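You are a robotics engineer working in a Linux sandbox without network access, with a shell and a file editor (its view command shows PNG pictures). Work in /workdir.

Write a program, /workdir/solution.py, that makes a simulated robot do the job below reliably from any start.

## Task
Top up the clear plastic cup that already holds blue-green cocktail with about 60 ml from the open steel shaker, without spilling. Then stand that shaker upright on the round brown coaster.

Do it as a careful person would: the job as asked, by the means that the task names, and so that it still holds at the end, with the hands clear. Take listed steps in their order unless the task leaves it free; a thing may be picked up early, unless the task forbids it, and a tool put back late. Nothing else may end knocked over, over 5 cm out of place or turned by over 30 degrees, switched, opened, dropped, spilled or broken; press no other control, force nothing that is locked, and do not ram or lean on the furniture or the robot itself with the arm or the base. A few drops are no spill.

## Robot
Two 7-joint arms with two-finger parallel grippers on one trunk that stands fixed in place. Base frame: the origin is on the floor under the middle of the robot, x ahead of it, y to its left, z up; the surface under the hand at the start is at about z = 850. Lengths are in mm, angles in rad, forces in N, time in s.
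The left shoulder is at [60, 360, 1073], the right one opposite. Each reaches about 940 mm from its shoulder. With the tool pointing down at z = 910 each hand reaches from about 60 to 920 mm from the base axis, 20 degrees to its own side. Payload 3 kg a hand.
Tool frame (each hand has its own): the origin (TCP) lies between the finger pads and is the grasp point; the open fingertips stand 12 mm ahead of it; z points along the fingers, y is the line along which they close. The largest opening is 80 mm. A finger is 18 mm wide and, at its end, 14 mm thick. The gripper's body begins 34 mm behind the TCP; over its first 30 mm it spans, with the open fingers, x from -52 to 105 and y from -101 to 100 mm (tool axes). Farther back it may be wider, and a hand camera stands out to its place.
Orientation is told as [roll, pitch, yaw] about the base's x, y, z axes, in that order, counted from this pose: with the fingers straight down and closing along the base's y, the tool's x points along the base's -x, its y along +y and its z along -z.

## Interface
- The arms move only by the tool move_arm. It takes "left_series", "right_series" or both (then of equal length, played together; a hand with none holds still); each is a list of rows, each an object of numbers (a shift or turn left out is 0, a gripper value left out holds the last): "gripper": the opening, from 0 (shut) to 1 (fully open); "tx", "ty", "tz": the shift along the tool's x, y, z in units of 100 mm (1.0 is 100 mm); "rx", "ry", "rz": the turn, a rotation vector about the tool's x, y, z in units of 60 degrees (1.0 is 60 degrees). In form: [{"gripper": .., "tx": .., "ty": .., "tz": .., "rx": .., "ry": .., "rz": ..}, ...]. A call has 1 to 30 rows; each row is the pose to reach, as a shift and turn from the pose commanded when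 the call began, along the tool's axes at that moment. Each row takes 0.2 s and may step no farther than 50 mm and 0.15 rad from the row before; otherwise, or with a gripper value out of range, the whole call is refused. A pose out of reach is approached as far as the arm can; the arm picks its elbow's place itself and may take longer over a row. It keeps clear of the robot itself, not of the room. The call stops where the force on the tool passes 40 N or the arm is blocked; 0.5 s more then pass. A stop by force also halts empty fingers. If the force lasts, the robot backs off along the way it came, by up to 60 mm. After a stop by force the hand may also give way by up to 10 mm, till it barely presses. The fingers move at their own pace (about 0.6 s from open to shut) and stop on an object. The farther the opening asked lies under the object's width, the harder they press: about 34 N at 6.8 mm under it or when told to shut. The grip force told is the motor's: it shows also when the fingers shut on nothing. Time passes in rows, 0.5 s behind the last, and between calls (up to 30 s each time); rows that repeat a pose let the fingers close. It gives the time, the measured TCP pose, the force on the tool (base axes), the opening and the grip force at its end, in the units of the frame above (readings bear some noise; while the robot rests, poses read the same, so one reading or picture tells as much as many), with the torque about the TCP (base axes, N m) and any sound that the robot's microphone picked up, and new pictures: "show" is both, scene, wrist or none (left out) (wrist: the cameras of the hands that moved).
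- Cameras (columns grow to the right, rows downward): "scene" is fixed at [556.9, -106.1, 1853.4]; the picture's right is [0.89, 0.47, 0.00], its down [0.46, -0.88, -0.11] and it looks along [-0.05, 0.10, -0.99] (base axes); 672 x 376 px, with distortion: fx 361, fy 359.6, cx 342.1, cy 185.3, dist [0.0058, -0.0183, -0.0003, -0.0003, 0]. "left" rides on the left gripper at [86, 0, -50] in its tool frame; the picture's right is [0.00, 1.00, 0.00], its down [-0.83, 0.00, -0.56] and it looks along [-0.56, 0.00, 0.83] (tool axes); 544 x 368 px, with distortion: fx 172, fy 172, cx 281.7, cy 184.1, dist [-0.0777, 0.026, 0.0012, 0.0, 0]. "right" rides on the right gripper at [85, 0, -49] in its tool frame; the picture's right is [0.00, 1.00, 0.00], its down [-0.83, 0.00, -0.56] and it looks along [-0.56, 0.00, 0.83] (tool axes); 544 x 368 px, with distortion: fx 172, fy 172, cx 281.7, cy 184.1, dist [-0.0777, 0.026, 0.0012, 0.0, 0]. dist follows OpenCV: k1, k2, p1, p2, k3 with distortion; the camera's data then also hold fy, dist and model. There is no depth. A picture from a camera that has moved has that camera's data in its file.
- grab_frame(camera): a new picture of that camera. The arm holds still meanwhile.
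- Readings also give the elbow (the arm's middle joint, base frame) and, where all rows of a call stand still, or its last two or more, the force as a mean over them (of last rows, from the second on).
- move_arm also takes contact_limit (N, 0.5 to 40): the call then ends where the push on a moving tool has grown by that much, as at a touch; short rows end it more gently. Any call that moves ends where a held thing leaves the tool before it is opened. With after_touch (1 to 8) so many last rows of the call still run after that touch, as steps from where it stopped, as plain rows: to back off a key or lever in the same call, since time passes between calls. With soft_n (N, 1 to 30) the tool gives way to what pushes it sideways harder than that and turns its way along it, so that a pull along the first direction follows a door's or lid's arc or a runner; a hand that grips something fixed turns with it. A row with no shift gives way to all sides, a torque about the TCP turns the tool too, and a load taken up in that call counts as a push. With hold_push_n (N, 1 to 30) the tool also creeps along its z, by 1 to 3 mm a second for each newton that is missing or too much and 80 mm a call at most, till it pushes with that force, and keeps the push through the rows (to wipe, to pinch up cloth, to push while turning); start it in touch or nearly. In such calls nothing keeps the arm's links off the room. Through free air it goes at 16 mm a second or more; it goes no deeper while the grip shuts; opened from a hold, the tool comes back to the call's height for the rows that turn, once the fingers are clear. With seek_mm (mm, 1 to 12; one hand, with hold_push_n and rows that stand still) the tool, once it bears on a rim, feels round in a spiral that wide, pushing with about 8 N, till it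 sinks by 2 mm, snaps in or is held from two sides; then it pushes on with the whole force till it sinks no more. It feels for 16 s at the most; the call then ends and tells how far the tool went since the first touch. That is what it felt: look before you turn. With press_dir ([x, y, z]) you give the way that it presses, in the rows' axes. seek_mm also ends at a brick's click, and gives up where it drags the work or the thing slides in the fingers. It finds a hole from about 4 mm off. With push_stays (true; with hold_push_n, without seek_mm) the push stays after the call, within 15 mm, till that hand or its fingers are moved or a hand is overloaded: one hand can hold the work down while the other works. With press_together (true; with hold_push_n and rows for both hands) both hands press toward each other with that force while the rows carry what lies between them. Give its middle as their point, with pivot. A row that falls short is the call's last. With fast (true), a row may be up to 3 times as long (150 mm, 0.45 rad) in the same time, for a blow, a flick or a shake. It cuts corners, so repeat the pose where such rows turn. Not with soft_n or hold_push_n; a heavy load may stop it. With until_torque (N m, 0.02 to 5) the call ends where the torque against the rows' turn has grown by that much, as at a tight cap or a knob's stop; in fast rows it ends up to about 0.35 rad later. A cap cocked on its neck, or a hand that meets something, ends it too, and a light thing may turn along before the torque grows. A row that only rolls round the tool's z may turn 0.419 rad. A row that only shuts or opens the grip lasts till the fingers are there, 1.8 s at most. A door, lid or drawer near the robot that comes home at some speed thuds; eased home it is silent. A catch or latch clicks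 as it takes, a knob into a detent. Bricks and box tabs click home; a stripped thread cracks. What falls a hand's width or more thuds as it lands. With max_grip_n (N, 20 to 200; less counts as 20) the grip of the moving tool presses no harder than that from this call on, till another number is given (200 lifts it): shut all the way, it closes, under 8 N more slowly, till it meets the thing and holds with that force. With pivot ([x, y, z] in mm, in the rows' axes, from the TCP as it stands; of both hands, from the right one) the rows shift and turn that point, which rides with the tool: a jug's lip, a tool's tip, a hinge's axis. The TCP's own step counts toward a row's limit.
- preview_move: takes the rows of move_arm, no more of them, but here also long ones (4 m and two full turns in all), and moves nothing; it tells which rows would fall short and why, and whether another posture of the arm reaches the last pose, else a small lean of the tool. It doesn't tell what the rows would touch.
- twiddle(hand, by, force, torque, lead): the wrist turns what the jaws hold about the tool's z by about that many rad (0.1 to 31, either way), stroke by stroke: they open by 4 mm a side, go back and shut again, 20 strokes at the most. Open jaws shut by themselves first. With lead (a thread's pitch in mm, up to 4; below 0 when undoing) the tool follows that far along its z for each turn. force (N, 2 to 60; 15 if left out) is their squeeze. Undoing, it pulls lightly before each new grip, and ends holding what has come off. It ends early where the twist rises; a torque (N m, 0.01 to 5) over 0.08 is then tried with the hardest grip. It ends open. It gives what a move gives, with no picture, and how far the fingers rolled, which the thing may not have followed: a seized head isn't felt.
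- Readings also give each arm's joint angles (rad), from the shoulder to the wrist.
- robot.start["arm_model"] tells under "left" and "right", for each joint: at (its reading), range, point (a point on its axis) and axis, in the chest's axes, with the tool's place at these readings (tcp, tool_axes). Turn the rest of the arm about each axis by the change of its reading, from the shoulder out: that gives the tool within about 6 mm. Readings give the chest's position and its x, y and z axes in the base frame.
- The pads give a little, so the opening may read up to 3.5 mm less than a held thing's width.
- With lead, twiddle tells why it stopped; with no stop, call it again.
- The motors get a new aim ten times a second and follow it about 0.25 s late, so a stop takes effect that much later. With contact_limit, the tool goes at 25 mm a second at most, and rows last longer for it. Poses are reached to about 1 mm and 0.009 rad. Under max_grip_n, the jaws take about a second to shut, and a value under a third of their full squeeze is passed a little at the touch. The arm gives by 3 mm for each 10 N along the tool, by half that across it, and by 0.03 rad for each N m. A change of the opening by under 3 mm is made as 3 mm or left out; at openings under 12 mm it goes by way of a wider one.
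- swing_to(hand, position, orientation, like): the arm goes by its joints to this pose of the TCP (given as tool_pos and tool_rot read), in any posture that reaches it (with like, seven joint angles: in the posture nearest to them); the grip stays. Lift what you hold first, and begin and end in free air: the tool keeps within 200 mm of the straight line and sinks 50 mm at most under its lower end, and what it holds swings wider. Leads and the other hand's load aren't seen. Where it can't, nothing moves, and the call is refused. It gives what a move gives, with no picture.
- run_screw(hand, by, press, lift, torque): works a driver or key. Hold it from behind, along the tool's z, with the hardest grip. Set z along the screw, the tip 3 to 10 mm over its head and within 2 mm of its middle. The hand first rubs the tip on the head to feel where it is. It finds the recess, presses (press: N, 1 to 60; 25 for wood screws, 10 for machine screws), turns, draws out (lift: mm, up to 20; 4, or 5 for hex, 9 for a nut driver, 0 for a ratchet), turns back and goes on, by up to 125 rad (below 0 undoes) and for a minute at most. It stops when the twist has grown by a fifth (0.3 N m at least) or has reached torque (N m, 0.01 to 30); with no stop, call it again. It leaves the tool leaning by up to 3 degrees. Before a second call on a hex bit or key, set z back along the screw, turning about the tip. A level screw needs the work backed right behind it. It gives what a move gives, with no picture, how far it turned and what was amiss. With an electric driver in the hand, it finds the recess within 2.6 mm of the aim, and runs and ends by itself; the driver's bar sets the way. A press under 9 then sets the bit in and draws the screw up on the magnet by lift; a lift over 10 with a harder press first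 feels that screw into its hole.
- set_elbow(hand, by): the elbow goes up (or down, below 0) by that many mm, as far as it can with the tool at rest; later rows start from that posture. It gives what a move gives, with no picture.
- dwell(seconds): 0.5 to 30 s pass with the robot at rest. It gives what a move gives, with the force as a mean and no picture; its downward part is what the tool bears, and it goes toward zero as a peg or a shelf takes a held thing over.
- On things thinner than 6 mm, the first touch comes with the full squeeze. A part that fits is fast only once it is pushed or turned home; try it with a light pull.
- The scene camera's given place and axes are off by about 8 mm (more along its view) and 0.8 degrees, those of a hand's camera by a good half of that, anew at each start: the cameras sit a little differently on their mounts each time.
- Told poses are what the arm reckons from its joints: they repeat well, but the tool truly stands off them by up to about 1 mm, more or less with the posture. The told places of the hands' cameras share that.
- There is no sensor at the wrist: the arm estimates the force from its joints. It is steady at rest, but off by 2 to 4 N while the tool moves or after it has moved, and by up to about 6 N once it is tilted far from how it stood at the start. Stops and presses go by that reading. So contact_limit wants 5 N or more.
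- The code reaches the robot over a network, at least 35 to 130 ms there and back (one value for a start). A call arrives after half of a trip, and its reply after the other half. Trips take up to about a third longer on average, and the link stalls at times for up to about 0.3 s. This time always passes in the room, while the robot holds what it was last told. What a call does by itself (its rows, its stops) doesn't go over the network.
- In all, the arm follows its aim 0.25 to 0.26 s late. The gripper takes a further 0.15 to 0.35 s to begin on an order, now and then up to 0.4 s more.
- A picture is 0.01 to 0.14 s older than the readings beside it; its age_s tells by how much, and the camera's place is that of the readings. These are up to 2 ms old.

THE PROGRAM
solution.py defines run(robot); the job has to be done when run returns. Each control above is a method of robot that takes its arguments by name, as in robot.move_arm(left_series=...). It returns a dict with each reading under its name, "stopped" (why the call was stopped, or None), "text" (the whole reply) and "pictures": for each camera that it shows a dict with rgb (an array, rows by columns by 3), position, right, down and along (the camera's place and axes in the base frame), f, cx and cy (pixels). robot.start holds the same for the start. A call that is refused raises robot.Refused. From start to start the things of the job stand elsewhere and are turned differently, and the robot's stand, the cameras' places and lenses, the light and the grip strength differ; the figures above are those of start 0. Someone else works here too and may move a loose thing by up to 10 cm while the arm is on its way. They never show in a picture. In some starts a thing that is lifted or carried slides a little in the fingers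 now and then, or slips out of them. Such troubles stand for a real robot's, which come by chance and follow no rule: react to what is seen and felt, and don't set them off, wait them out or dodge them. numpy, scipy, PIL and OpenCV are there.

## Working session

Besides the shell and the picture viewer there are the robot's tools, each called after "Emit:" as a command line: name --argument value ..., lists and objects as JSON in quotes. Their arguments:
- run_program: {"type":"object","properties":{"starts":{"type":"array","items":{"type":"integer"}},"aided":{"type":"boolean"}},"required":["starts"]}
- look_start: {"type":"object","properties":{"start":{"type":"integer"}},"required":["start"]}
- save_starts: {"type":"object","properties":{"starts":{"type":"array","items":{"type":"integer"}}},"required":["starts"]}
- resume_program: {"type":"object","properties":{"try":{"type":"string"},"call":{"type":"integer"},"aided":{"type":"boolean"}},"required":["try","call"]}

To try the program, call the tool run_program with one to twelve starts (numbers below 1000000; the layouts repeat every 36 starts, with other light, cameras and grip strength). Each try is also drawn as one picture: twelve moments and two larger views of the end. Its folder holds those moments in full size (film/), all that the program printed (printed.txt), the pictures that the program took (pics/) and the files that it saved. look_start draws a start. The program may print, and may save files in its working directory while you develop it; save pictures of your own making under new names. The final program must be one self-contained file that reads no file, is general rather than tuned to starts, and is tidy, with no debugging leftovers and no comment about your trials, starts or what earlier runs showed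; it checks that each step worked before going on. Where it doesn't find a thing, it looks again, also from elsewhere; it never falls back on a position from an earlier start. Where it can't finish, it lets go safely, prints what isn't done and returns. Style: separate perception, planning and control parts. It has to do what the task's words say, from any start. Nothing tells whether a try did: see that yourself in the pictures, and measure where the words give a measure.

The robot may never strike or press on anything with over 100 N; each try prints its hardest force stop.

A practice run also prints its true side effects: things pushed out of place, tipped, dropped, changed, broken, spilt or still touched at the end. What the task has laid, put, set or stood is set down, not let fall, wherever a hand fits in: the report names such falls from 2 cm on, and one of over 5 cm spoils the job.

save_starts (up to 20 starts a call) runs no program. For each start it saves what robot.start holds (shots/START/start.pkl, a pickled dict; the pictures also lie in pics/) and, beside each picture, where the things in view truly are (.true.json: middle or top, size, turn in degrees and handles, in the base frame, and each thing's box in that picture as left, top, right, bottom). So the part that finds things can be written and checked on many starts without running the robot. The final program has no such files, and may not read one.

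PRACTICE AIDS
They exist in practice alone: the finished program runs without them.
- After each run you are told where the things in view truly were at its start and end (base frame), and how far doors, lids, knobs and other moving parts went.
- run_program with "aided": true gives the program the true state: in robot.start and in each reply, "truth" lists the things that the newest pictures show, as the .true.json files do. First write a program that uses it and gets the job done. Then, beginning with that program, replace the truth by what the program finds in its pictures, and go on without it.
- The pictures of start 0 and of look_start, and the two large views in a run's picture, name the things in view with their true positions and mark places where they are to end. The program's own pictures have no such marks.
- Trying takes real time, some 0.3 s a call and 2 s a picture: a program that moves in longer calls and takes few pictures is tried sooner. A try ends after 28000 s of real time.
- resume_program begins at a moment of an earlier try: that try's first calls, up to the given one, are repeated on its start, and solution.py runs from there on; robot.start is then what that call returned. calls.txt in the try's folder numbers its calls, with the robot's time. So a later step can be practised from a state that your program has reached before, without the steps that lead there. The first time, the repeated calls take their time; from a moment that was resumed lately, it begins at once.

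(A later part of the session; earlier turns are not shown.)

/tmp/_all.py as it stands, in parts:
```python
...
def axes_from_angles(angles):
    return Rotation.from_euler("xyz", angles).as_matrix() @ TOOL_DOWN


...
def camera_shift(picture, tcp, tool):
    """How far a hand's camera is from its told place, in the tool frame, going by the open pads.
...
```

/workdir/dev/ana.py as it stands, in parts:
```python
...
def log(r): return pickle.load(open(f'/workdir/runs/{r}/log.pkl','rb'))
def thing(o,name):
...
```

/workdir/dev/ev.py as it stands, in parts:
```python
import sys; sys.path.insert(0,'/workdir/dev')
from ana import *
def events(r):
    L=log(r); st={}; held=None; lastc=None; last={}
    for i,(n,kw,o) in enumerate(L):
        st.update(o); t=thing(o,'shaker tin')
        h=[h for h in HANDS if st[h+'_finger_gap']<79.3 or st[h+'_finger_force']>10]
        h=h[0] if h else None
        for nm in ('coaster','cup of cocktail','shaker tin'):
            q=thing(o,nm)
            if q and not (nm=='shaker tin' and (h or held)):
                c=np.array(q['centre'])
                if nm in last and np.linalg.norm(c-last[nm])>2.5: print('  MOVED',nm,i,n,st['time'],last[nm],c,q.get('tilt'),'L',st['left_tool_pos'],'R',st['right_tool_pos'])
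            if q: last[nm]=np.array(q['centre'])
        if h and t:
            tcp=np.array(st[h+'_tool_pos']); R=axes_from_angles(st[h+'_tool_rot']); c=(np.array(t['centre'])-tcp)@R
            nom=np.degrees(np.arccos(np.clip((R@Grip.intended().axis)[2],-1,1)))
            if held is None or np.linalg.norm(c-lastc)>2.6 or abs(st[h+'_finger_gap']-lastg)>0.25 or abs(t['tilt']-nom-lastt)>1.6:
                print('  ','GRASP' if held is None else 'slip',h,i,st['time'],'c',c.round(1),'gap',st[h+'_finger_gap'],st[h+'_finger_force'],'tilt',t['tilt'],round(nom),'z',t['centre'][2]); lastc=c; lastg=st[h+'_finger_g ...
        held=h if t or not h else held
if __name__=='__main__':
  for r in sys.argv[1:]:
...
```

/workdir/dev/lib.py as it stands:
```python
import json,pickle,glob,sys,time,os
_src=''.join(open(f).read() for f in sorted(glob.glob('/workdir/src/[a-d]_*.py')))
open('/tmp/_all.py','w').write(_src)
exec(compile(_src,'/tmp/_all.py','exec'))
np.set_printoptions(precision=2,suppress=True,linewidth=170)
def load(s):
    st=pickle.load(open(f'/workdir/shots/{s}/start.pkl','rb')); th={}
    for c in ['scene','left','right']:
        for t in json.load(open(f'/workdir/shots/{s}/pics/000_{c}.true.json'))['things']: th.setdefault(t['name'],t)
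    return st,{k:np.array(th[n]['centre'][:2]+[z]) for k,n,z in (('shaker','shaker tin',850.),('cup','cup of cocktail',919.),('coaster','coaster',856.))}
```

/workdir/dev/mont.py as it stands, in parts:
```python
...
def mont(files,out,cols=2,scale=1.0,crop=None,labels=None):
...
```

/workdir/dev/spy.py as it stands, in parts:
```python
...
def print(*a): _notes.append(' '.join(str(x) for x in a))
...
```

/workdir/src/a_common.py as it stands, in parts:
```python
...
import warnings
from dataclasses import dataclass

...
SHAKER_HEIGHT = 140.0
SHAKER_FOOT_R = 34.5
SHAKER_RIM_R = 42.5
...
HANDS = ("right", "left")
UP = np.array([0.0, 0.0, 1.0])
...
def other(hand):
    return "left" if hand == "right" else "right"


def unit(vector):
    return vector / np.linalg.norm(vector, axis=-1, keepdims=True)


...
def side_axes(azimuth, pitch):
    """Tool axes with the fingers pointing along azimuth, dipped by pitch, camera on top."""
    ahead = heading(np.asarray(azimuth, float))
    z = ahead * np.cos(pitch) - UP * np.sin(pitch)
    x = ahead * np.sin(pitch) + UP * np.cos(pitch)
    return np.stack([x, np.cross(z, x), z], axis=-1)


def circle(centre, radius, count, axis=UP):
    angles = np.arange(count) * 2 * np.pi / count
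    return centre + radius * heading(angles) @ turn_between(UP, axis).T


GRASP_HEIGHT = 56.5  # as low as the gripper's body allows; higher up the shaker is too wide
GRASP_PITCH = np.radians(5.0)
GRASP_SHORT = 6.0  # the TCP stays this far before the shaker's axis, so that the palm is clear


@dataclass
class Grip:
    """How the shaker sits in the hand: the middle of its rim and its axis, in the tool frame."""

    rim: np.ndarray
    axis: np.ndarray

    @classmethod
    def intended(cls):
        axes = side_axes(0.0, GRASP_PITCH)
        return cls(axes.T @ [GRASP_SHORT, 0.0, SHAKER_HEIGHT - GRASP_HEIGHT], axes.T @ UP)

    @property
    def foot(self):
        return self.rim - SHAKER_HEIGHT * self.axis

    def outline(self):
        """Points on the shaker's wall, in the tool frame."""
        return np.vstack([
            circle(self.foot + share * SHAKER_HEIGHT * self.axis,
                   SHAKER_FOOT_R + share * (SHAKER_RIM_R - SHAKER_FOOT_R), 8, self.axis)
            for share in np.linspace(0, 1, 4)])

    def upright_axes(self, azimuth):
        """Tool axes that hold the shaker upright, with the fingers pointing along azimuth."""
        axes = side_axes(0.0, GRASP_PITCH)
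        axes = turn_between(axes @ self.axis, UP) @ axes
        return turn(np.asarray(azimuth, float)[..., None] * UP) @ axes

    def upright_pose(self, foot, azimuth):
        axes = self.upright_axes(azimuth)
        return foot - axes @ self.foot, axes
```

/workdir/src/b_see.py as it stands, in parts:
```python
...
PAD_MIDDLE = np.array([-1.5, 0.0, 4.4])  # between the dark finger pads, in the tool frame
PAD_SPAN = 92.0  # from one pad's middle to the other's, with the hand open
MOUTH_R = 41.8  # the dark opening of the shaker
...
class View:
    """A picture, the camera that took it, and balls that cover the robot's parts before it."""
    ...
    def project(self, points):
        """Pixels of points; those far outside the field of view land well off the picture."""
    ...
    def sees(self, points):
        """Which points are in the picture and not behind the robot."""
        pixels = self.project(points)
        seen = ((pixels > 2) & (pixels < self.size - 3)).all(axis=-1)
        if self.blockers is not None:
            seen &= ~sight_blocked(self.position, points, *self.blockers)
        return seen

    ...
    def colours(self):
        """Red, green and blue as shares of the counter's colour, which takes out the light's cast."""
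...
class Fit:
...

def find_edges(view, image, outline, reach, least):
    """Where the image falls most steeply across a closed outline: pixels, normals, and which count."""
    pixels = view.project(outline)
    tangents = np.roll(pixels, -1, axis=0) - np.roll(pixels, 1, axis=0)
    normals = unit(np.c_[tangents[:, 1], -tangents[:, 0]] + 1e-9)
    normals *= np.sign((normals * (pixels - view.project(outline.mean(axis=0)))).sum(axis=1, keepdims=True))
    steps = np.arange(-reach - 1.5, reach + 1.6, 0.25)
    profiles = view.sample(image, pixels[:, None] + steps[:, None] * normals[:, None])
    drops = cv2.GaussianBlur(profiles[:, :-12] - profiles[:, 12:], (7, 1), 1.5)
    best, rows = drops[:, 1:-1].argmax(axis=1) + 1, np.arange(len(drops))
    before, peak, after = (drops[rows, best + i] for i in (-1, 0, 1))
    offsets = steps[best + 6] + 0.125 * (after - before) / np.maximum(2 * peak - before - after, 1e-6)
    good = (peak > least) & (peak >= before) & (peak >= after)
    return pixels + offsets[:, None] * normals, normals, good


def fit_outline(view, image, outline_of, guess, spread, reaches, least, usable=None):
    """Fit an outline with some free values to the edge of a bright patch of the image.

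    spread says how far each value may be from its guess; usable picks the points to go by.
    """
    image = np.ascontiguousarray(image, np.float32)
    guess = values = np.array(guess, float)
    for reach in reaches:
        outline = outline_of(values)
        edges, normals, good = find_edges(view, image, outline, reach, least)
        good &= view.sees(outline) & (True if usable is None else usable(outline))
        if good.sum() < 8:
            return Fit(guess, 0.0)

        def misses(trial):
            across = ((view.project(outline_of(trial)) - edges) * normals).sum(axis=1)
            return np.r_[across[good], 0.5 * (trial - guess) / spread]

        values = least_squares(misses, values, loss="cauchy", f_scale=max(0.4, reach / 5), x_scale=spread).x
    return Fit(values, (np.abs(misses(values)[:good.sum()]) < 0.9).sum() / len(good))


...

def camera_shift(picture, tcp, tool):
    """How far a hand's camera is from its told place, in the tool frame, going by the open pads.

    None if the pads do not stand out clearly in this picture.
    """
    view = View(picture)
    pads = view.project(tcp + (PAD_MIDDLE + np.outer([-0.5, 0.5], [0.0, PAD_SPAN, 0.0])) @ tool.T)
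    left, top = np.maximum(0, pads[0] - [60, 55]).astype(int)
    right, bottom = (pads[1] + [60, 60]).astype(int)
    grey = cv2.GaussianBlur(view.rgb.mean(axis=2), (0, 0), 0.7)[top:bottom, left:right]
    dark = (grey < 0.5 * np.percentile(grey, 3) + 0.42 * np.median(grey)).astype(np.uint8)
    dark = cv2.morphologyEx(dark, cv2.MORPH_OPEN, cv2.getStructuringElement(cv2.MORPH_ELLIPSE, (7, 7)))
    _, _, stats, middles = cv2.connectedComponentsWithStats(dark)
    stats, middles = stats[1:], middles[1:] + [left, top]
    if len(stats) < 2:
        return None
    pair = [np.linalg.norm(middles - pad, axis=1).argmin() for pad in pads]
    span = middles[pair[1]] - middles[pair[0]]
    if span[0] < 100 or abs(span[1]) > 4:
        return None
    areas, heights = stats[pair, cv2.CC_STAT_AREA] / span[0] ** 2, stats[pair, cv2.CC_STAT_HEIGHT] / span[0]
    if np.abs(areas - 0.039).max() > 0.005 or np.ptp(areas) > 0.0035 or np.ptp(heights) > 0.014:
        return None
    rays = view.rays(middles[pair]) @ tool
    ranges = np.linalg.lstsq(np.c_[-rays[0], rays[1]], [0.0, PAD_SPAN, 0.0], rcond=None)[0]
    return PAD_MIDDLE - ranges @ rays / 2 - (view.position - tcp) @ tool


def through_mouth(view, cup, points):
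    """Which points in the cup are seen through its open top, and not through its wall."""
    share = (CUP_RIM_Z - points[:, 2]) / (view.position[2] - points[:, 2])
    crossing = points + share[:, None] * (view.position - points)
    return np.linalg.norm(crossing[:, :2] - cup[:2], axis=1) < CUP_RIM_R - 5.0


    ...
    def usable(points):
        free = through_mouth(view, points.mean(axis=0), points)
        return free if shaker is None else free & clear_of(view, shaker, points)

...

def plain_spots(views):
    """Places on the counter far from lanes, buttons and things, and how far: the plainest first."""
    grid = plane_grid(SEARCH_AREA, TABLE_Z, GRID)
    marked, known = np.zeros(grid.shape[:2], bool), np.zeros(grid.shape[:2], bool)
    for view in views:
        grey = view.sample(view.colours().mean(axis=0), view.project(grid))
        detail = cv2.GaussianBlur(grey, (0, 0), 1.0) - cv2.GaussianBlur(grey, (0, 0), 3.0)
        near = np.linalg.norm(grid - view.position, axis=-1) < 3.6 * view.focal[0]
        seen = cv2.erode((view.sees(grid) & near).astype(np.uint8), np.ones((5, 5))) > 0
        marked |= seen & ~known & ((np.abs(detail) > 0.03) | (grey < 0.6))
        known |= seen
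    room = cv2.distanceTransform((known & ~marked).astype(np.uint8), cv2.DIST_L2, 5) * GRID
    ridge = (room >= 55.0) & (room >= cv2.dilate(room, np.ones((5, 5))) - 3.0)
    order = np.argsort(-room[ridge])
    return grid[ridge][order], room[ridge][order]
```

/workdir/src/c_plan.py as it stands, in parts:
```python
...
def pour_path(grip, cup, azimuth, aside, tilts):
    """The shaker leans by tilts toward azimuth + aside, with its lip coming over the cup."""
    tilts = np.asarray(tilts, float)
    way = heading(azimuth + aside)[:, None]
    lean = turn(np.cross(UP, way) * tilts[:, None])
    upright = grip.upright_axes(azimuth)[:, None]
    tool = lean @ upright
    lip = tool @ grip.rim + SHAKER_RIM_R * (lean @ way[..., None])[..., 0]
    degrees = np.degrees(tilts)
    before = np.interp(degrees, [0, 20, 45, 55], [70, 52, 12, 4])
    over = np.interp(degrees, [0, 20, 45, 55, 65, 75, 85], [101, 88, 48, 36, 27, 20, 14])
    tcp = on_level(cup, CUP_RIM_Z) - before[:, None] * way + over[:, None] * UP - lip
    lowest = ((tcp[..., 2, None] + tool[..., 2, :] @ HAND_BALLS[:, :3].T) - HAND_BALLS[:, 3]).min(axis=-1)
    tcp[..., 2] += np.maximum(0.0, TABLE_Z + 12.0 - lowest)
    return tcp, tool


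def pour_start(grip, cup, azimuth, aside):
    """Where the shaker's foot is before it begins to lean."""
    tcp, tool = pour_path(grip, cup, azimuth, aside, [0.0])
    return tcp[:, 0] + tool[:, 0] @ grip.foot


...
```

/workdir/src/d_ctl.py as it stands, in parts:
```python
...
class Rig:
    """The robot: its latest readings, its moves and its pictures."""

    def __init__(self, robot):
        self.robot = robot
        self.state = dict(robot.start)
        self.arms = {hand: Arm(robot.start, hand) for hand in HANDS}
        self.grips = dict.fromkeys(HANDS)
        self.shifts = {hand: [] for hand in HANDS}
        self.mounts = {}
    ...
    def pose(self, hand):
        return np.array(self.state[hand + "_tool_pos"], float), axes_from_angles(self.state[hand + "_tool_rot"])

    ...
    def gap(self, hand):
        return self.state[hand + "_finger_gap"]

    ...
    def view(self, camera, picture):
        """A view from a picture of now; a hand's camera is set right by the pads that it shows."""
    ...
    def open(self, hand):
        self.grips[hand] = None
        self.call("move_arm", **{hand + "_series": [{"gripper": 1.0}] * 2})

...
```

View /tmp/a.png

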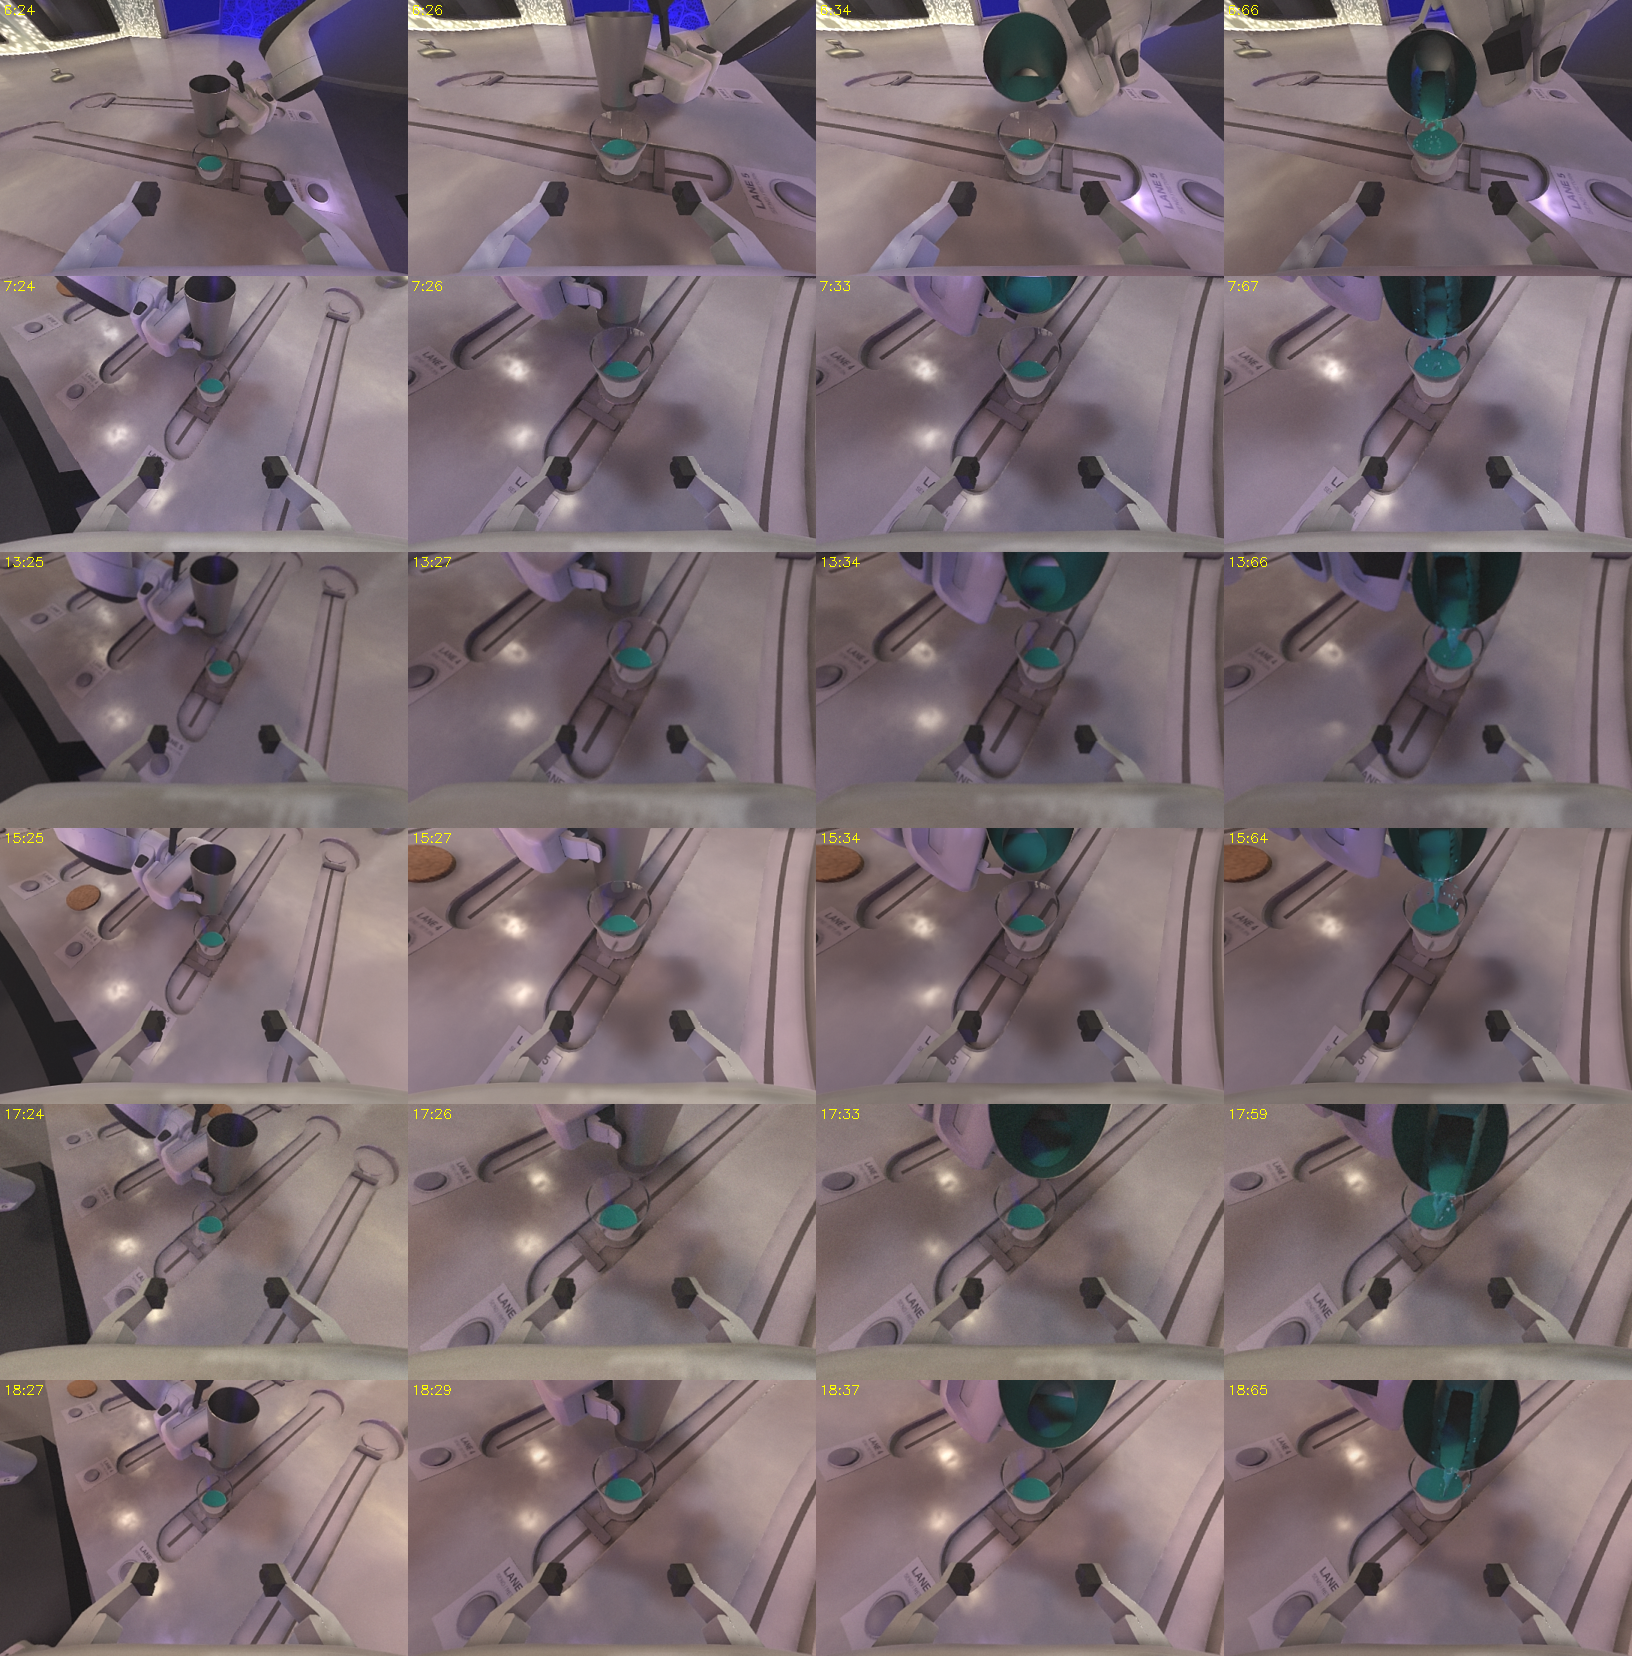

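```bash
cd /workdir; cp -r src src_v1; python3 - <<'E'
import re
p='src/a_common.py'; s=open(p).read()
i=s.index('GRASP_HEIGHT = ')
s=s[:i]+'''GRASP_HEIGHT = 56.5  # as low as the gripper's body allows; higher up the shaker is too wide
GRASP_PITCH = np.radians(5.0)
GRASP_SHORT = 6.0  # the TCP stays this far before the shaker's axis, so that the palm is clear
AHEAD_IN_HAND, _, UP_IN_HAND = side_axes(0.0, GRASP_PITCH)


@dataclass(frozen=True)
class Grip:
    """How the shaker has moved in the fingers since they shut; its parts are in the tool frame."""

    rise: float = 0.0
    aside: float = 0.0
    ahead: float = 0.0
    lean: float = 0.0

    @property
    def axis(self):
        return UP_IN_HAND * np.cos(self.lean) + AHEAD_IN_HAND * np.sin(self.lean)

    @property
    def foot(self):
        between_pads = (GRASP_SHORT + self.ahead) * AHEAD_IN_HAND + [0.0, self.aside, 0.0]
        return between_pads + (self.rise - GRASP_HEIGHT) * self.axis

    @property
    def rim(self):
        return self.foot + SHAKER_HEIGHT * self.axis

    @property
    def stand(self):
        """The point to bring onto a surface: the foot, but no nearer than leaves room for the hand."""
        return self.foot - max(0.0, GRASP_HEIGHT + self.foot @ UP_IN_HAND) * UP_IN_HAND

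    @property
    def sound(self):
        """Whether the shaker still sits well enough to pour from."""
        return self.rise < 20.0 and abs(self.lean) < np.radians(15.0)

    def outline(self):
        return shaker_outline(self.foot, self.axis)

    def upright_pose(self, stand, azimuth):
        """TCP and tool axes that stand the shaker at a place, with the fingers along azimuth."""
        axes = side_axes(azimuth, GRASP_PITCH)
        return stand - axes @ self.stand, axes


def shaker_outline(foot, axis=UP):
    """Points on the shaker's wall."""
    return np.vstack([circle(foot + share * SHAKER_HEIGHT * axis,
                             SHAKER_FOOT_R + share * (SHAKER_RIM_R - SHAKER_FOOT_R), 12, axis)
                      for share in np.linspace(0, 1, 4)])
'''
s=s.replace('from dataclasses import dataclass','from dataclasses import astuple, dataclass, replace')
open(p,'w').write(s)
p='src/b_see.py'; s=open(p).read()
s=s.replace('''def plain_spots(''','''def fit_grip(view, tcp, tool, grip):
    """How the shaker sits in the hand at that pose, going by its mouth, which lacks red."""
    image = 1.0 - np.minimum(view.colours()[0], 0.8)

    def mouth(values):
        trial = Grip(*values)
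        return tcp + circle(trial.rim, MOUTH_R, 90, trial.axis) @ tool.T

    scale = view.focal[0] / np.linalg.norm(tcp + tool @ grip.rim - view.position)
    return fit_outline(view, image, mouth, astuple(grip), np.array([6.0, 2.0, 0.6, 0.1]),
                       (18.0 * scale, 8.0 * scale, 3.0, 2.0), 0.15)


def plain_spots(''')
open(p,'w').write(s)
p='src/c_plan.py'; s=open(p).read()
s=s.replace('Grip.intended()','Grip()')
s=s.replace('''    upright = grip.upright_axes(azimuth)[:, None]
    tool = lean @ upright
    lip = tool @ grip.rim + SHAKER_RIM_R * (lean @ way[..., None])[..., 0]
''','''    tool = lean @ side_axes(azimuth, GRASP_PITCH)[:, None]
    axis, outward = tool @ grip.axis, (lean @ way[..., None])[..., 0]
    lip = tool @ grip.rim + SHAKER_RIM_R * unit(np.cross(axis, np.cross(outward, axis)))
''').replace('tool[:, 0] @ grip.foot','tool[:, 0] @ grip.stand')
open(p,'w').write(s)
E
sed -i 's/Grip.intended()/Grip()/' src/d_ctl.py dev/ev.py dev/ana.py
cat > dev/g1.py <<'E'
import sys; sys.path.insert(0,'/workdir/dev')
from ana import *
class R0:
    def __init__(s,st): s.start=st
def replay(r):
    L=log(r); rig=Rig(R0(L[0][2]))
    for i,(n,kw,o) in enumerate(L):
        rig.state.update(o); views={c:rig.view(c,p) for c,p in (o.get('pictures') or {}).items()}
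        yield i,n,kw,o,rig,views
if __name__=='__main__':
  for r in sys.argv[1:]:
    g=None; out=[]; ts=[]
    for i,n,kw,o,rig,views in replay(r):
        h=[h for h in HANDS if rig.gap(h)<79.3]
        if not h: continue
        h=h[0]
        if g is None: g=Grip(); g0=rig.gap(h); ns={k:len(v) for k,v in rig.shifts.items()}
        rise=(g0-rig.gap(h))/.125
        if rise<min(g.rise,0)-5: g=replace(g,rise=rise)
        tcp,tool=rig.pose(h)
        if other(h) in views and (tool@UP_IN_HAND)[2]<.8:
            t0=time.process_time(); f=fit_grip(views[other(h)],tcp,tool,g); ts.append(time.process_time()-t0); g=Grip(*f.values)
            t=thing(o,'shaker tin'); c=(np.array(t['centre'])-tcp)@tool
            out.append(np.r_[i,f.share,f.values[:3],np.degrees(f.values[3]),g.foot+70*g.axis-c,np.degrees(np.arccos((tool@g.axis)[2]))-t['tilt']])
    out=np.array(out); print(r,h,ns,'t',round(np.mean(ts),3),'min share',out[:,1].min().round(2)); print('   ',out[0].round(1),'\n   ',out[-1].round(1),'sd',out[:,6:].std(0).round(1))
E
export OMP_NUM_THREADS=1; python3 dev/g1.py $(cd runs; ls -d 009_* | sort -V) 008_start5
```

```text
009_start6 [] {'right': 1, 'left': 2} t 0.026 min share 0.92
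    [34.   1.   0.5  1.2  0.3  1.1  0.1  0.9 -1.1  0.8] 
    [68.   1.  -0.2  1.1 -0.7  1.5 -0.3  0.9 -2.4  0.3] sd [0.2 0.3 0.5 0.3]
009_start7 [] {'right': 1, 'left': 3} t 0.028 min share 0.36
    [33.   0.4 -1.1  0.6 -0.1 -0.3 -1.   0.8 -0.6 -0. ] 
    [69.   0.5  0.5 -0.1 -5.6  3.9  0.1 -0.1 -5.6  1.8] sd [0.7 0.6 2.8 1.5]
009_start8 [] {'right': 2, 'left': 3} t 0.03 min share 0.89
    [34.   1.   0.2  0.   1.   0.7 -0.3 -0.3 -1.4 -0.2] 
    [70.   1.   0.6 -0.8 -3.   3.6  0.2 -0.1 -4.3  1.8] sd [0.7 0.3 4.  1.9]
009_start9 [] {'right': 1, 'left': 2} t 0.027 min share 0.51
    [33.   0.5  1.8  1.4  3.7 -1.8  1.3  1.3  2.  -1.4] 
    [66.   0.6  0.2  0.6 -4.4  4.7 -0.3  0.9 -4.2  1.6] sd [1.  0.8 2.6 1.4]
009_start10 [] {'right': 4, 'left': 2} t 0.026 min share 0.39
    [33.   0.5  0.1 -1.  -0.1 -0.1 -0.3 -0.9 -0.   0.4] 
    [68.   0.5  1.  -0.3 -1.6  0.3 -0.5 -0.6 -1.   0.1] sd [0.3 0.3 0.6 0.3]
009_start12 [] {'right': 2, 'left': 3} t 0.028 min share 0.39
    [35.   0.4 -1.8  2.  -0.1  0.5 -1.4  1.6 -0.8  0.8] 
    [69.   0.5  1.2  1.5 -6.9  6.2  0.6  0.6 -6.6  3.5] sd [0.7 0.6 2.6 1.2]
009_start13 [] {'right': 0, 'left': 3} t 0.027 min share 0.48
    [34.   0.5 -2.   1.3 -0.1  1.8 -1.3  1.4 -2.   0.6] 
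    [68.   0.6  0.6  0.6 -4.3  4.9  1.4  0.2 -5.4  2.3] sd [1.2 0.4 2.5 1.1]
009_start14 [] {'right': 0, 'left': 2} t 0.026 min share 0.5
    [35.   0.5  5.6 -4.5  0.1  4.8  5.  -4.8 -1.   2.9] 
    [67.   0.6  3.6 -5.6  5.   0.9  3.3 -6.2  2.6  1.4] sd [1.  0.6 2.  1. ]
009_start15 [] {'right': 1, 'left': 3} t 0.027 min share 0.42
    [ 34.    0.4 -29.8   0.1   0.    4.9  -1.5  -0.3  -1.2   1. ] 
    [ 66.    0.4 -24.4   0.5  -3.3   7.6   0.5   0.1  -6.4   4.4] sd [1.1 0.5 2.6 1.3]
009_start16 [] {'right': 2, 'left': 3} t 0.027 min share 0.44
    [34.   0.4 -1.5  0.9  0.   1.5 -1.8  0.9 -0.2  0.3] 
    [70.   0.5 -0.2  0.9  2.  -0.3 -0.6  0.8  1.4 -0.5] sd [0.7 0.3 1.1 0.4]
009_start17 [] {'right': 0, 'left': 2} t 0.031 min share 0.48
    [33.   0.5  5.4  0.7  7.8  1.3  1.   0.8  3.8 -2.1] 
    [61.   0.6  6.6  0.4 -3.3  9.7  0.9  0.1 -4.6  2.7] sd [0.9 0.5 3.7 2.2]
009_start18 [] {'right': 2, 'left': 2} t 0.028 min share 0.51
    [37.   0.5  2.2 -0.1  0.3  4.8  0.6 -0.1 -0.6  0.4] 
    [67.   0.6  8.7 -0.7 -0.6  8.5  0.4 -0.6 -1.5  1.8] sd [0.4 0.3 1.5 0.9]
008_start5 left {'right': 0, 'left': 4} t 0.029 min share 0.21
    [ 27.    0.2 -24.7   0.8   0.    1.3   1.   -0.4  -4.9   3.2] 
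    [ 59.    0.3 -30.3   2.7  -0.4   4.   -4.7   0.8  -5.5   4.7] sd [1.5 0.4 0.5 0.5]
```

```bash
cd /workdir; cat > dev/g2.py <<'E'
import sys; sys.path.insert(0,'/workdir/dev')
from g1 import *
ims=[];labs=[]
for r in sys.argv[1:]:
    res={h:[] for h in HANDS}; last={}
    for i,n,kw,o,rig,views in replay(r):
        for h in HANDS:
            if h in views and rig.gap(h)>79.5:
                tcp,tool=rig.pose(h)
                if h in last and np.linalg.norm(last[h]-tcp)<3: continue
                last[h]=tcp; s=camera_shift(o['pictures'][h],tcp,tool); res[h].append((i,s))
                if s is None and len(ims)<24 and i>0 and h=='right': ims.append(o['pictures'][h]['rgb'][190:330,150:420,::-1].copy()); labs.append(f'{r[-2:]} {i}')
    print(r,' '.join(h+':'+','.join(f"{i}{'x' if s is None else ''}" for i,s in res[h])+' sd'+str(np.round(np.std([s for i,s in res[h] if s is not None] or [np.zeros(3)],axis=0),1)) for h in HANDS))
mont(ims,'/tmp/a.png',6,1,labels=labs)
E
export OMP_NUM_THREADS=1; python3 dev/g2.py $(cd runs; ls -d 009_* | sort -V)
```

```text
009_start6 right:0,4x,8x,10x,14x,93x sd[0. 0. 0.] left:0,5,24,26x,79 sd[0.3 0.5 0.3]
009_start7 right:0,4x,24,26x,80x sd[0.2 0.4 0. ] left:0,5,8x,10,14x,94 sd[0.3 0.2 0.1]
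009_start8 right:0,4,23,25,81 sd[0.6 0.4 0.3] left:0,5,8x,10,14x,95 sd[0.4 0.2 0.3]
009_start9 right:0x,4,24,26,77 sd[0.4 0.6 0.4] left:0,5,8x,10x,14x,90x sd[0.3 0.1 0.1]
009_start10 right:0,4,8,10,14x,93 sd[0.4 0.3 0.2] left:0,5,24x,26,79 sd[0.3 0.1 0.1]
009_start12 right:0,4,25,27x,80x sd[0.3 0.3 0.2] left:0,5,8,10x,14x,94x sd[0.2 0.1 0.1]
009_start13 right:0x,4x,25,27x,79x sd[0. 0. 0.] left:0,5,8,10x,14x,93 sd[0.2 0.2 0.4]
009_start14 right:0x,4x,26x,28x,78x sd[0. 0. 0.] left:0,5,8x,10x,14x,89 sd[0.2 0.5 0.5]
009_start15 right:0,4x,25,27x,77x sd[0.1 0.1 0.2] left:0,5,8,10x,14x,89x sd[0.1 0.4 0.1]
009_start16 right:0,4,25x,27,81x sd[0.2 0.2 0.1] left:0,5,8,10x,14x,93 sd[0.3 0.3 0.3]
009_start17 right:0x,4x,24,26x,72x sd[0. 0. 0.] left:0,5,8x,10x,14x,85 sd[0.4 0.2 0.3]
009_start18 right:0,4,27,29,78 sd[0.1 0.4 0.3] left:0,5,8x,10x,14x,93 sd[0.1 0.1 0.4]
```

View /tmp/a.png

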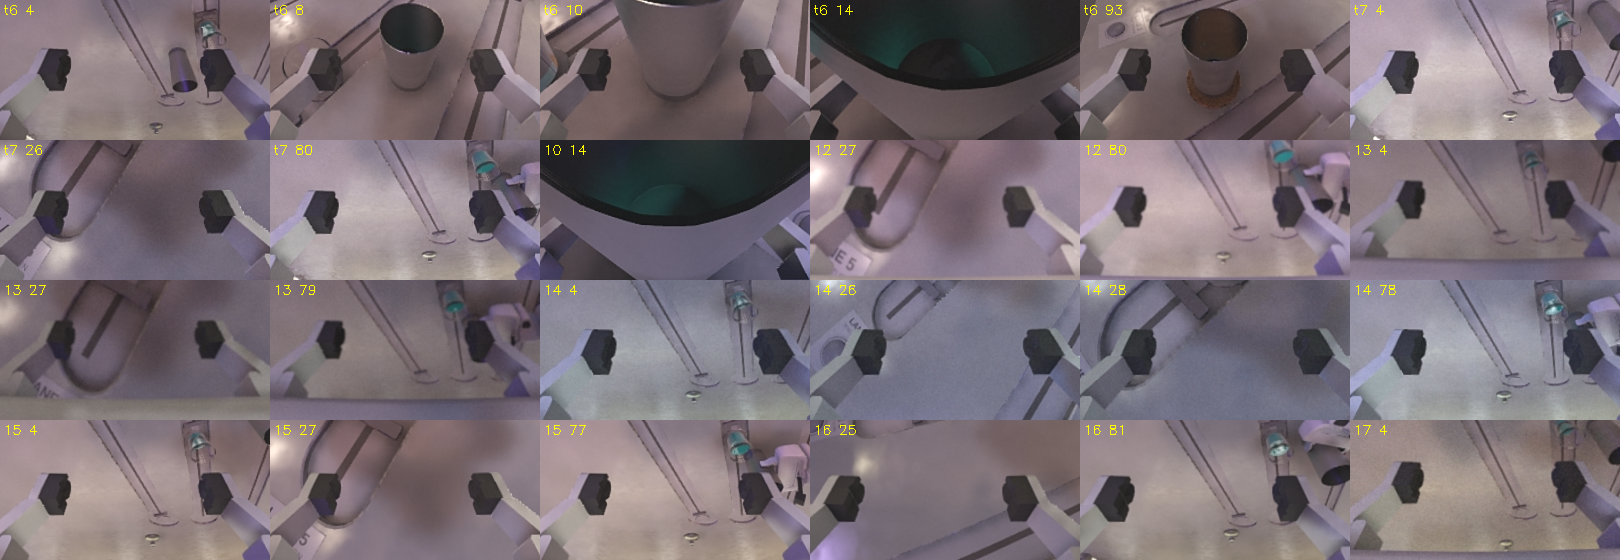

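```bash
cd /workdir; python3 - <<'E'
p='src/b_see.py'; s=open(p).read()
i=s.index('def camera_shift'); j=s.index('def through_mouth')
s=s[:i]+'''def pad_pair(dark, expected):
    """The middles of the two dark patches nearest to the expected pixels, if they look like the pads."""
    dark = cv2.morphologyEx(dark.astype(np.uint8), cv2.MORPH_OPEN, cv2.getStructuringElement(cv2.MORPH_ELLIPSE, (9, 9)))
    stats, middles = (part[1:] for part in cv2.connectedComponentsWithStats(dark)[2:])
    if len(stats) < 2:
        return None
    pair = [np.linalg.norm(middles - pad, axis=1).argmin() for pad in expected]
    span = middles[pair[1]] - middles[pair[0]]
    if span[0] < 100 or abs(span[1]) > 4:
        return None
    areas, heights = stats[pair, cv2.CC_STAT_AREA] / span[0] ** 2, stats[pair, cv2.CC_STAT_HEIGHT] / span[0]
    alike = np.abs(areas - 0.0385).max() < 0.006 and np.ptp(areas) < 0.004 and np.ptp(heights) < 0.016
    return middles[pair] if alike else None


def camera_shift(picture, tcp, tool):
    """How far a hand's camera is from its told place, in the tool frame, going by the open pads.

    None if the pads do not stand out clearly in this picture.
    """
    view = View(picture)
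    pads = view.project(tcp + (PAD_MIDDLE + np.outer([-0.5, 0.5], [0.0, PAD_SPAN, 0.0])) @ tool.T)
    left, top = np.maximum(0, pads[0] - [75, 60]).astype(int)
    right, bottom = (pads[1] + [75, 65]).astype(int)
    grey = cv2.GaussianBlur(view.rgb.mean(axis=2), (0, 0), 0.7)[top:bottom, left:right]
    black, counter = np.percentile(grey, [2, 50])
    pairs = [pad_pair(grey < black + share * (counter - black), pads - [left, top])
             for share in np.arange(0.2, 0.56, 0.05)]
    pairs = [pair for pair in pairs if pair is not None]
    if not pairs:
        return None
    rays = view.rays(np.median(pairs, axis=0) + [left, top]) @ tool
    ranges = np.linalg.lstsq(np.c_[-rays[0], rays[1]], [0.0, PAD_SPAN, 0.0], rcond=None)[0]
    return PAD_MIDDLE - ranges @ rays / 2 - (view.position - tcp) @ tool


'''+s[j:]
open(p,'w').write(s)
E
export OMP_NUM_THREADS=1; python3 dev/g2.py $(cd runs; ls -d 009_* | sort -V); python3 - <<'E'
import sys; sys.path.insert(0,'/workdir/dev')
from lib import *
ok=0;S=[]
for s in range(72):
    st,_=load(s)
    for h in HANDS:
        x=camera_shift(st['pictures'][h],np.array(st[h+'_tool_pos']),axes_from_angles(st[h+'_tool_rot']))
        if x is not None: S.append(x)
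print(len(S),np.mean(S,0),np.std(S,0),np.abs(S).max(0))
E
```

```text
009_start6 right:0,4,8x,10,14x,93 sd[0.7 0.2 0.2] left:0,5,24,26,79 sd[0.3 0.5 0.3]
009_start7 right:0,4,24,26,80 sd[0.3 0.3 0. ] left:0,5,8,10,14x,94 sd[0.4 0.3 0.1]
009_start8 right:0,4,23,25,81 sd[0.6 0.4 0.3] left:0,5,8,10,14x,95 sd[0.4 0.2 0.3]
009_start9 right:0x,4,24,26,77 sd[0.4 0.5 0.4] left:0,5,8,10,14x,90 sd[0.3 0.4 0.2]
009_start10 right:0,4,8,10,14x,93 sd[0.4 0.3 0.2] left:0,5,24,26,79 sd[0.3 0.1 0.2]
009_start12 right:0,4,25,27,80 sd[0.2 0.3 0.2] left:0,5,8,10x,14x,94x sd[0.2 0.1 0.2]
009_start13 right:0,4x,25,27x,79x sd[0.  0.1 0.4] left:0,5,8,10x,14x,93 sd[0.2 0.3 0.4]
009_start14 right:0x,4x,26x,28x,78x sd[0. 0. 0.] left:0,5,8,10,14x,89 sd[0.2 0.4 0.5]
009_start15 right:0,4,25,27x,77 sd[0.2 0.2 0.3] left:0,5,8,10x,14x,89 sd[0.4 0.4 0.1]
009_start16 right:0,4,25,27,81 sd[0.2 0.2 0.3] left:0,5,8,10,14x,93 sd[0.2 0.3 0.3]
009_start17 right:0,4x,24,26,72x sd[0.2 0.1 0.3] left:0,5,8,10,14x,85 sd[0.3 0.3 0.3]
009_start18 right:0,4,27,29,78 sd[0.1 0.4 0.3] left:0,5,8x,10x,14x,93 sd[0.1 0.1 0.4]
118 [-0.24  0.01  0.04] [3.86 2.58 5.01] [10.96  6.52 11.65]
```

```bash
cd /workdir; python3 - <<'E'
import sys; sys.path.insert(0,'/workdir/dev')
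from ana import *
ims=[]
for r,i,h in (('009_start14',26,'right'),('009_start7',4,'right'),('009_start18',27,'right')):
    o=log(r)[i][2]; im=o['pictures'][h]['rgb'][215:305,170:440,::-1].astype(np.float32)
    ims.append((255*np.clip(im/150,0,1)**.6).astype(np.uint8))
mont(ims,'/tmp/a.png',1,5)
E
```

```text
(no output)
```

View /tmp/a.png

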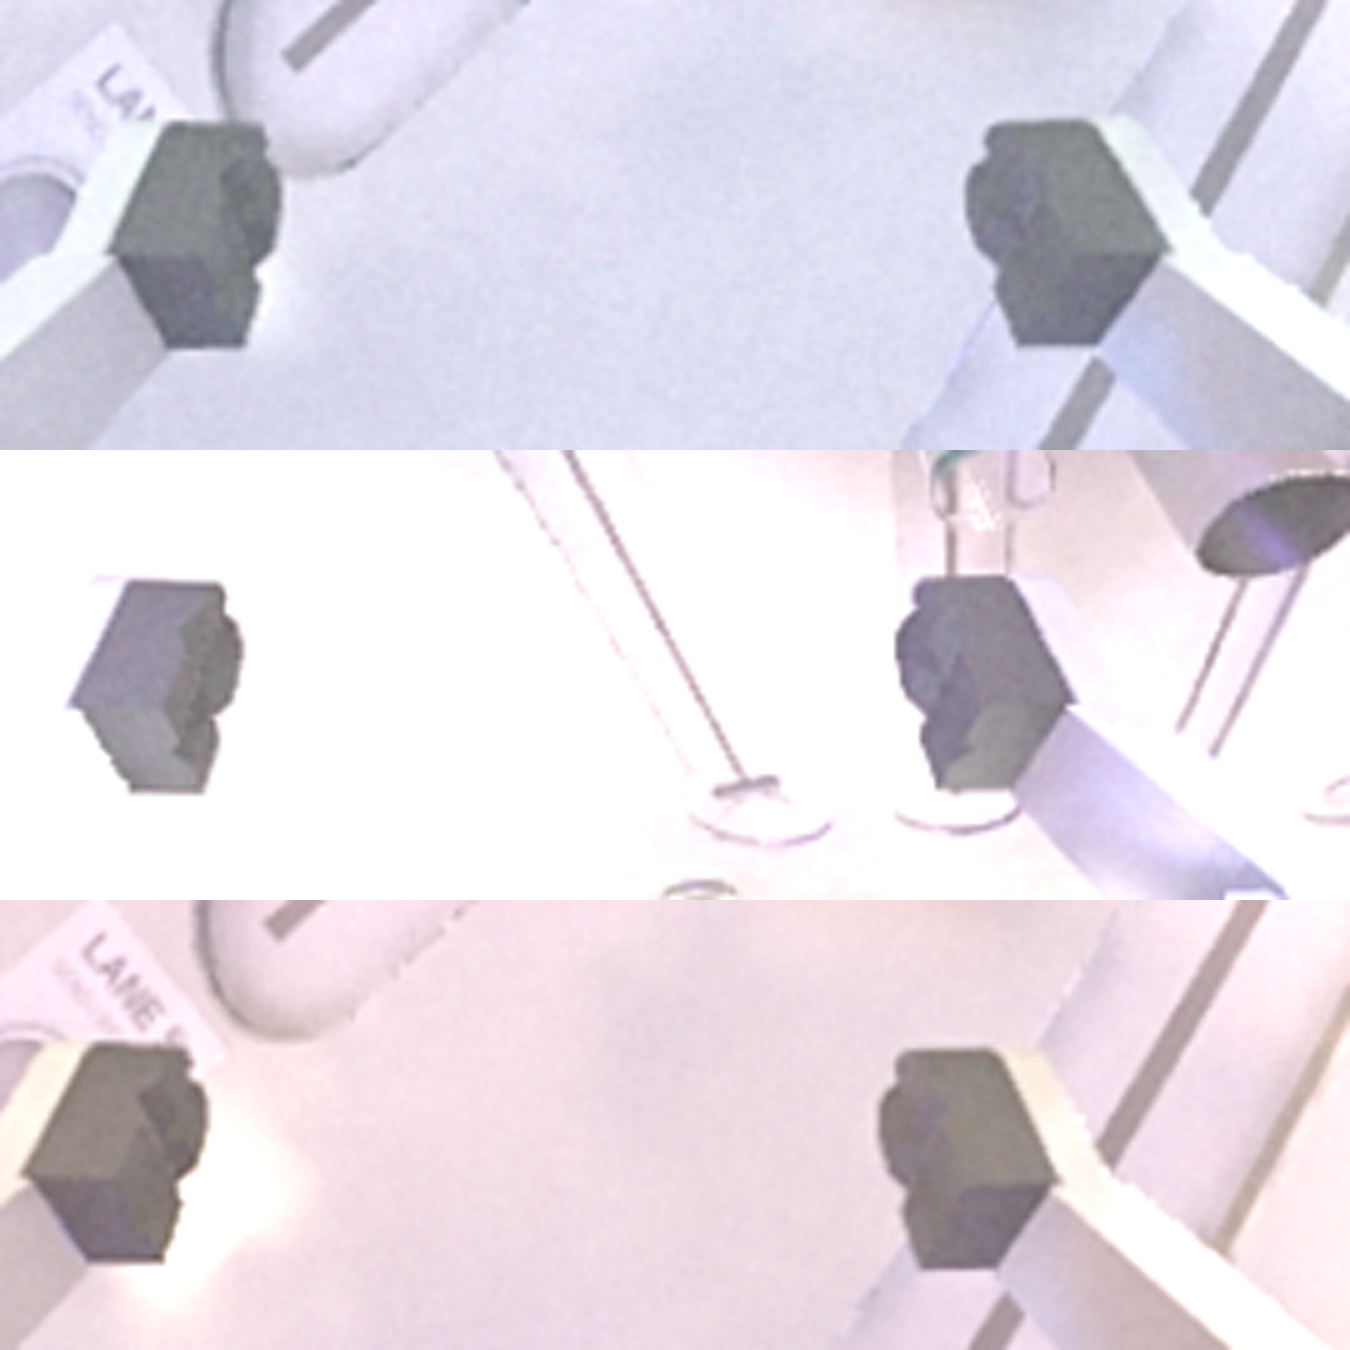

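```bash
cd /workdir; python3 - <<'E'
p='src/b_see.py'; s=open(p).read()
i=s.index('def find_edges'); j=s.index('    steps = np.arange(-reach')
s=s[:i]+'''def find_edges(view, image, outlines, reach, least):
    """Where the image falls most steeply across closed outlines: pixels, normals, and which count."""
    pixels = view.project(outlines)
    tangents = np.roll(pixels, -1, axis=-2) - np.roll(pixels, 1, axis=-2)
    normals = unit(tangents[..., ::-1] * [1, -1] + 1e-9)
    outward = pixels - view.project(outlines.mean(axis=-2, keepdims=True))
    normals *= np.sign((normals * outward).sum(axis=-1, keepdims=True))
    pixels, normals = pixels.reshape(-1, 2), normals.reshape(-1, 2)
'''+s[j:]
s=s.replace('''        good &= view.sees(outline) & (True if usable is None else usable(outline))
''','''        good &= np.ravel(view.sees(outline) & (True if usable is None else usable(outline)))
''').replace("((view.project(outline_of(trial)) - edges)","((view.project(outline_of(trial)).reshape(-1, 2) - edges)")
open(p,'w').write(s)
E
cat > dev/g3.py <<'E'
import sys; sys.path.insert(0,'/workdir/dev')
from ana import *
D=[]
for s in range(72):
    st,_=load(s)
    for h in HANDS:
        tcp,tool=np.array(st[h+'_tool_pos']),axes_from_angles(st[h+'_tool_rot'])
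        x=camera_shift(st['pictures'][h],tcp,tool)
        if x is not None:
            v=View(st['pictures'][h],tool@x); g=v.rgb.mean(2); u=v.project(tcp+tool@PAD_MIDDLE).astype(int)
            D.append([v,tcp,tool,(-np.log(cv2.GaussianBlur(g,(0,0),.7)+10)).astype(np.float32),np.zeros(3)])
V0=np.array([[9,51,12],[9,42,12],[5,40,6],[-1,40,2],[-9,42,-5],[-9,51,-5],[9,51,-5]],float)
def poly(V,n=8):
    t=(np.arange(n)[:,None]+.5)/n; P=(V[:,None]+t*(np.roll(V,-1,0)-V)[:,None]).reshape(-1,3); return np.stack([P,P*[1,-1,1]])
V=V0.copy()
for reach in (6,4,2.5,2,2):
    E=[find_edges(v,im,tcp+(poly(V)-d)@tool.T,reach,.15) for v,tcp,tool,im,d in D]
    def res(x):
        P=poly(x.reshape(-1,3)); return np.concatenate([(((v.project(tcp+(P-d)@tool.T).reshape(-1,2)-e)*n).sum(1))[g] for (v,tcp,tool,im,d),(e,n,g) in zip(D,E)]+[(x-V0.ravel())*.7])
    V=least_squares(res,V.ravel(),loss='cauchy',f_scale=.7).x.reshape(-1,3)
    if reach<3:
        for q in D:
            v,tcp,tool,im,d=q; q[4]=fit_outline(v,im,lambda s:tcp+(poly(V)-s)@tool.T,np.zeros(3),np.full(3,10.),(3,2),.15).values
        m=np.mean([q[4] for q in D],0)
        for q in D: q[4]=q[4]-m
    print(np.median(np.abs(res(V.ravel()))),np.std([q[4] for q in D],0))
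print(V.round(1).tolist())
v,tcp,tool,im,d=D[3]; I=cv2.resize(v.rgb[...,::-1].astype(np.uint8),None,fx=5,fy=5,interpolation=cv2.INTER_CUBIC)
for u in v.project(tcp+(poly(V)-d)@tool.T).reshape(-1,2): cv2.circle(I,tuple(((u+.5)*5).astype(int)),2,(0,0,255),-1)
cv2.imwrite('/tmp/a.png',I[1050:1550,800:2100])
E
OMP_NUM_THREADS=1 python3 dev/g3.py
```

```text
0.3523100178995735 [0. 0. 0.]
0.3277205813469081 [0. 0. 0.]
0.23013861691323373 [0.17 0.05 0.18]
0.21855342068457967 [0.17 0.05 0.2 ]
0.24161737840297381 [0.17 0.05 0.19]
[[5.6, 51.2, 13.1], [3.1, 41.2, 14.8], [-51.8, 42.1, 7.0], [-10.8, 41.7, 12.5], [-11.3, 41.4, -2.9], [-9.9, 48.9, -3.9], [8.2, 49.8, -3.2]]
```

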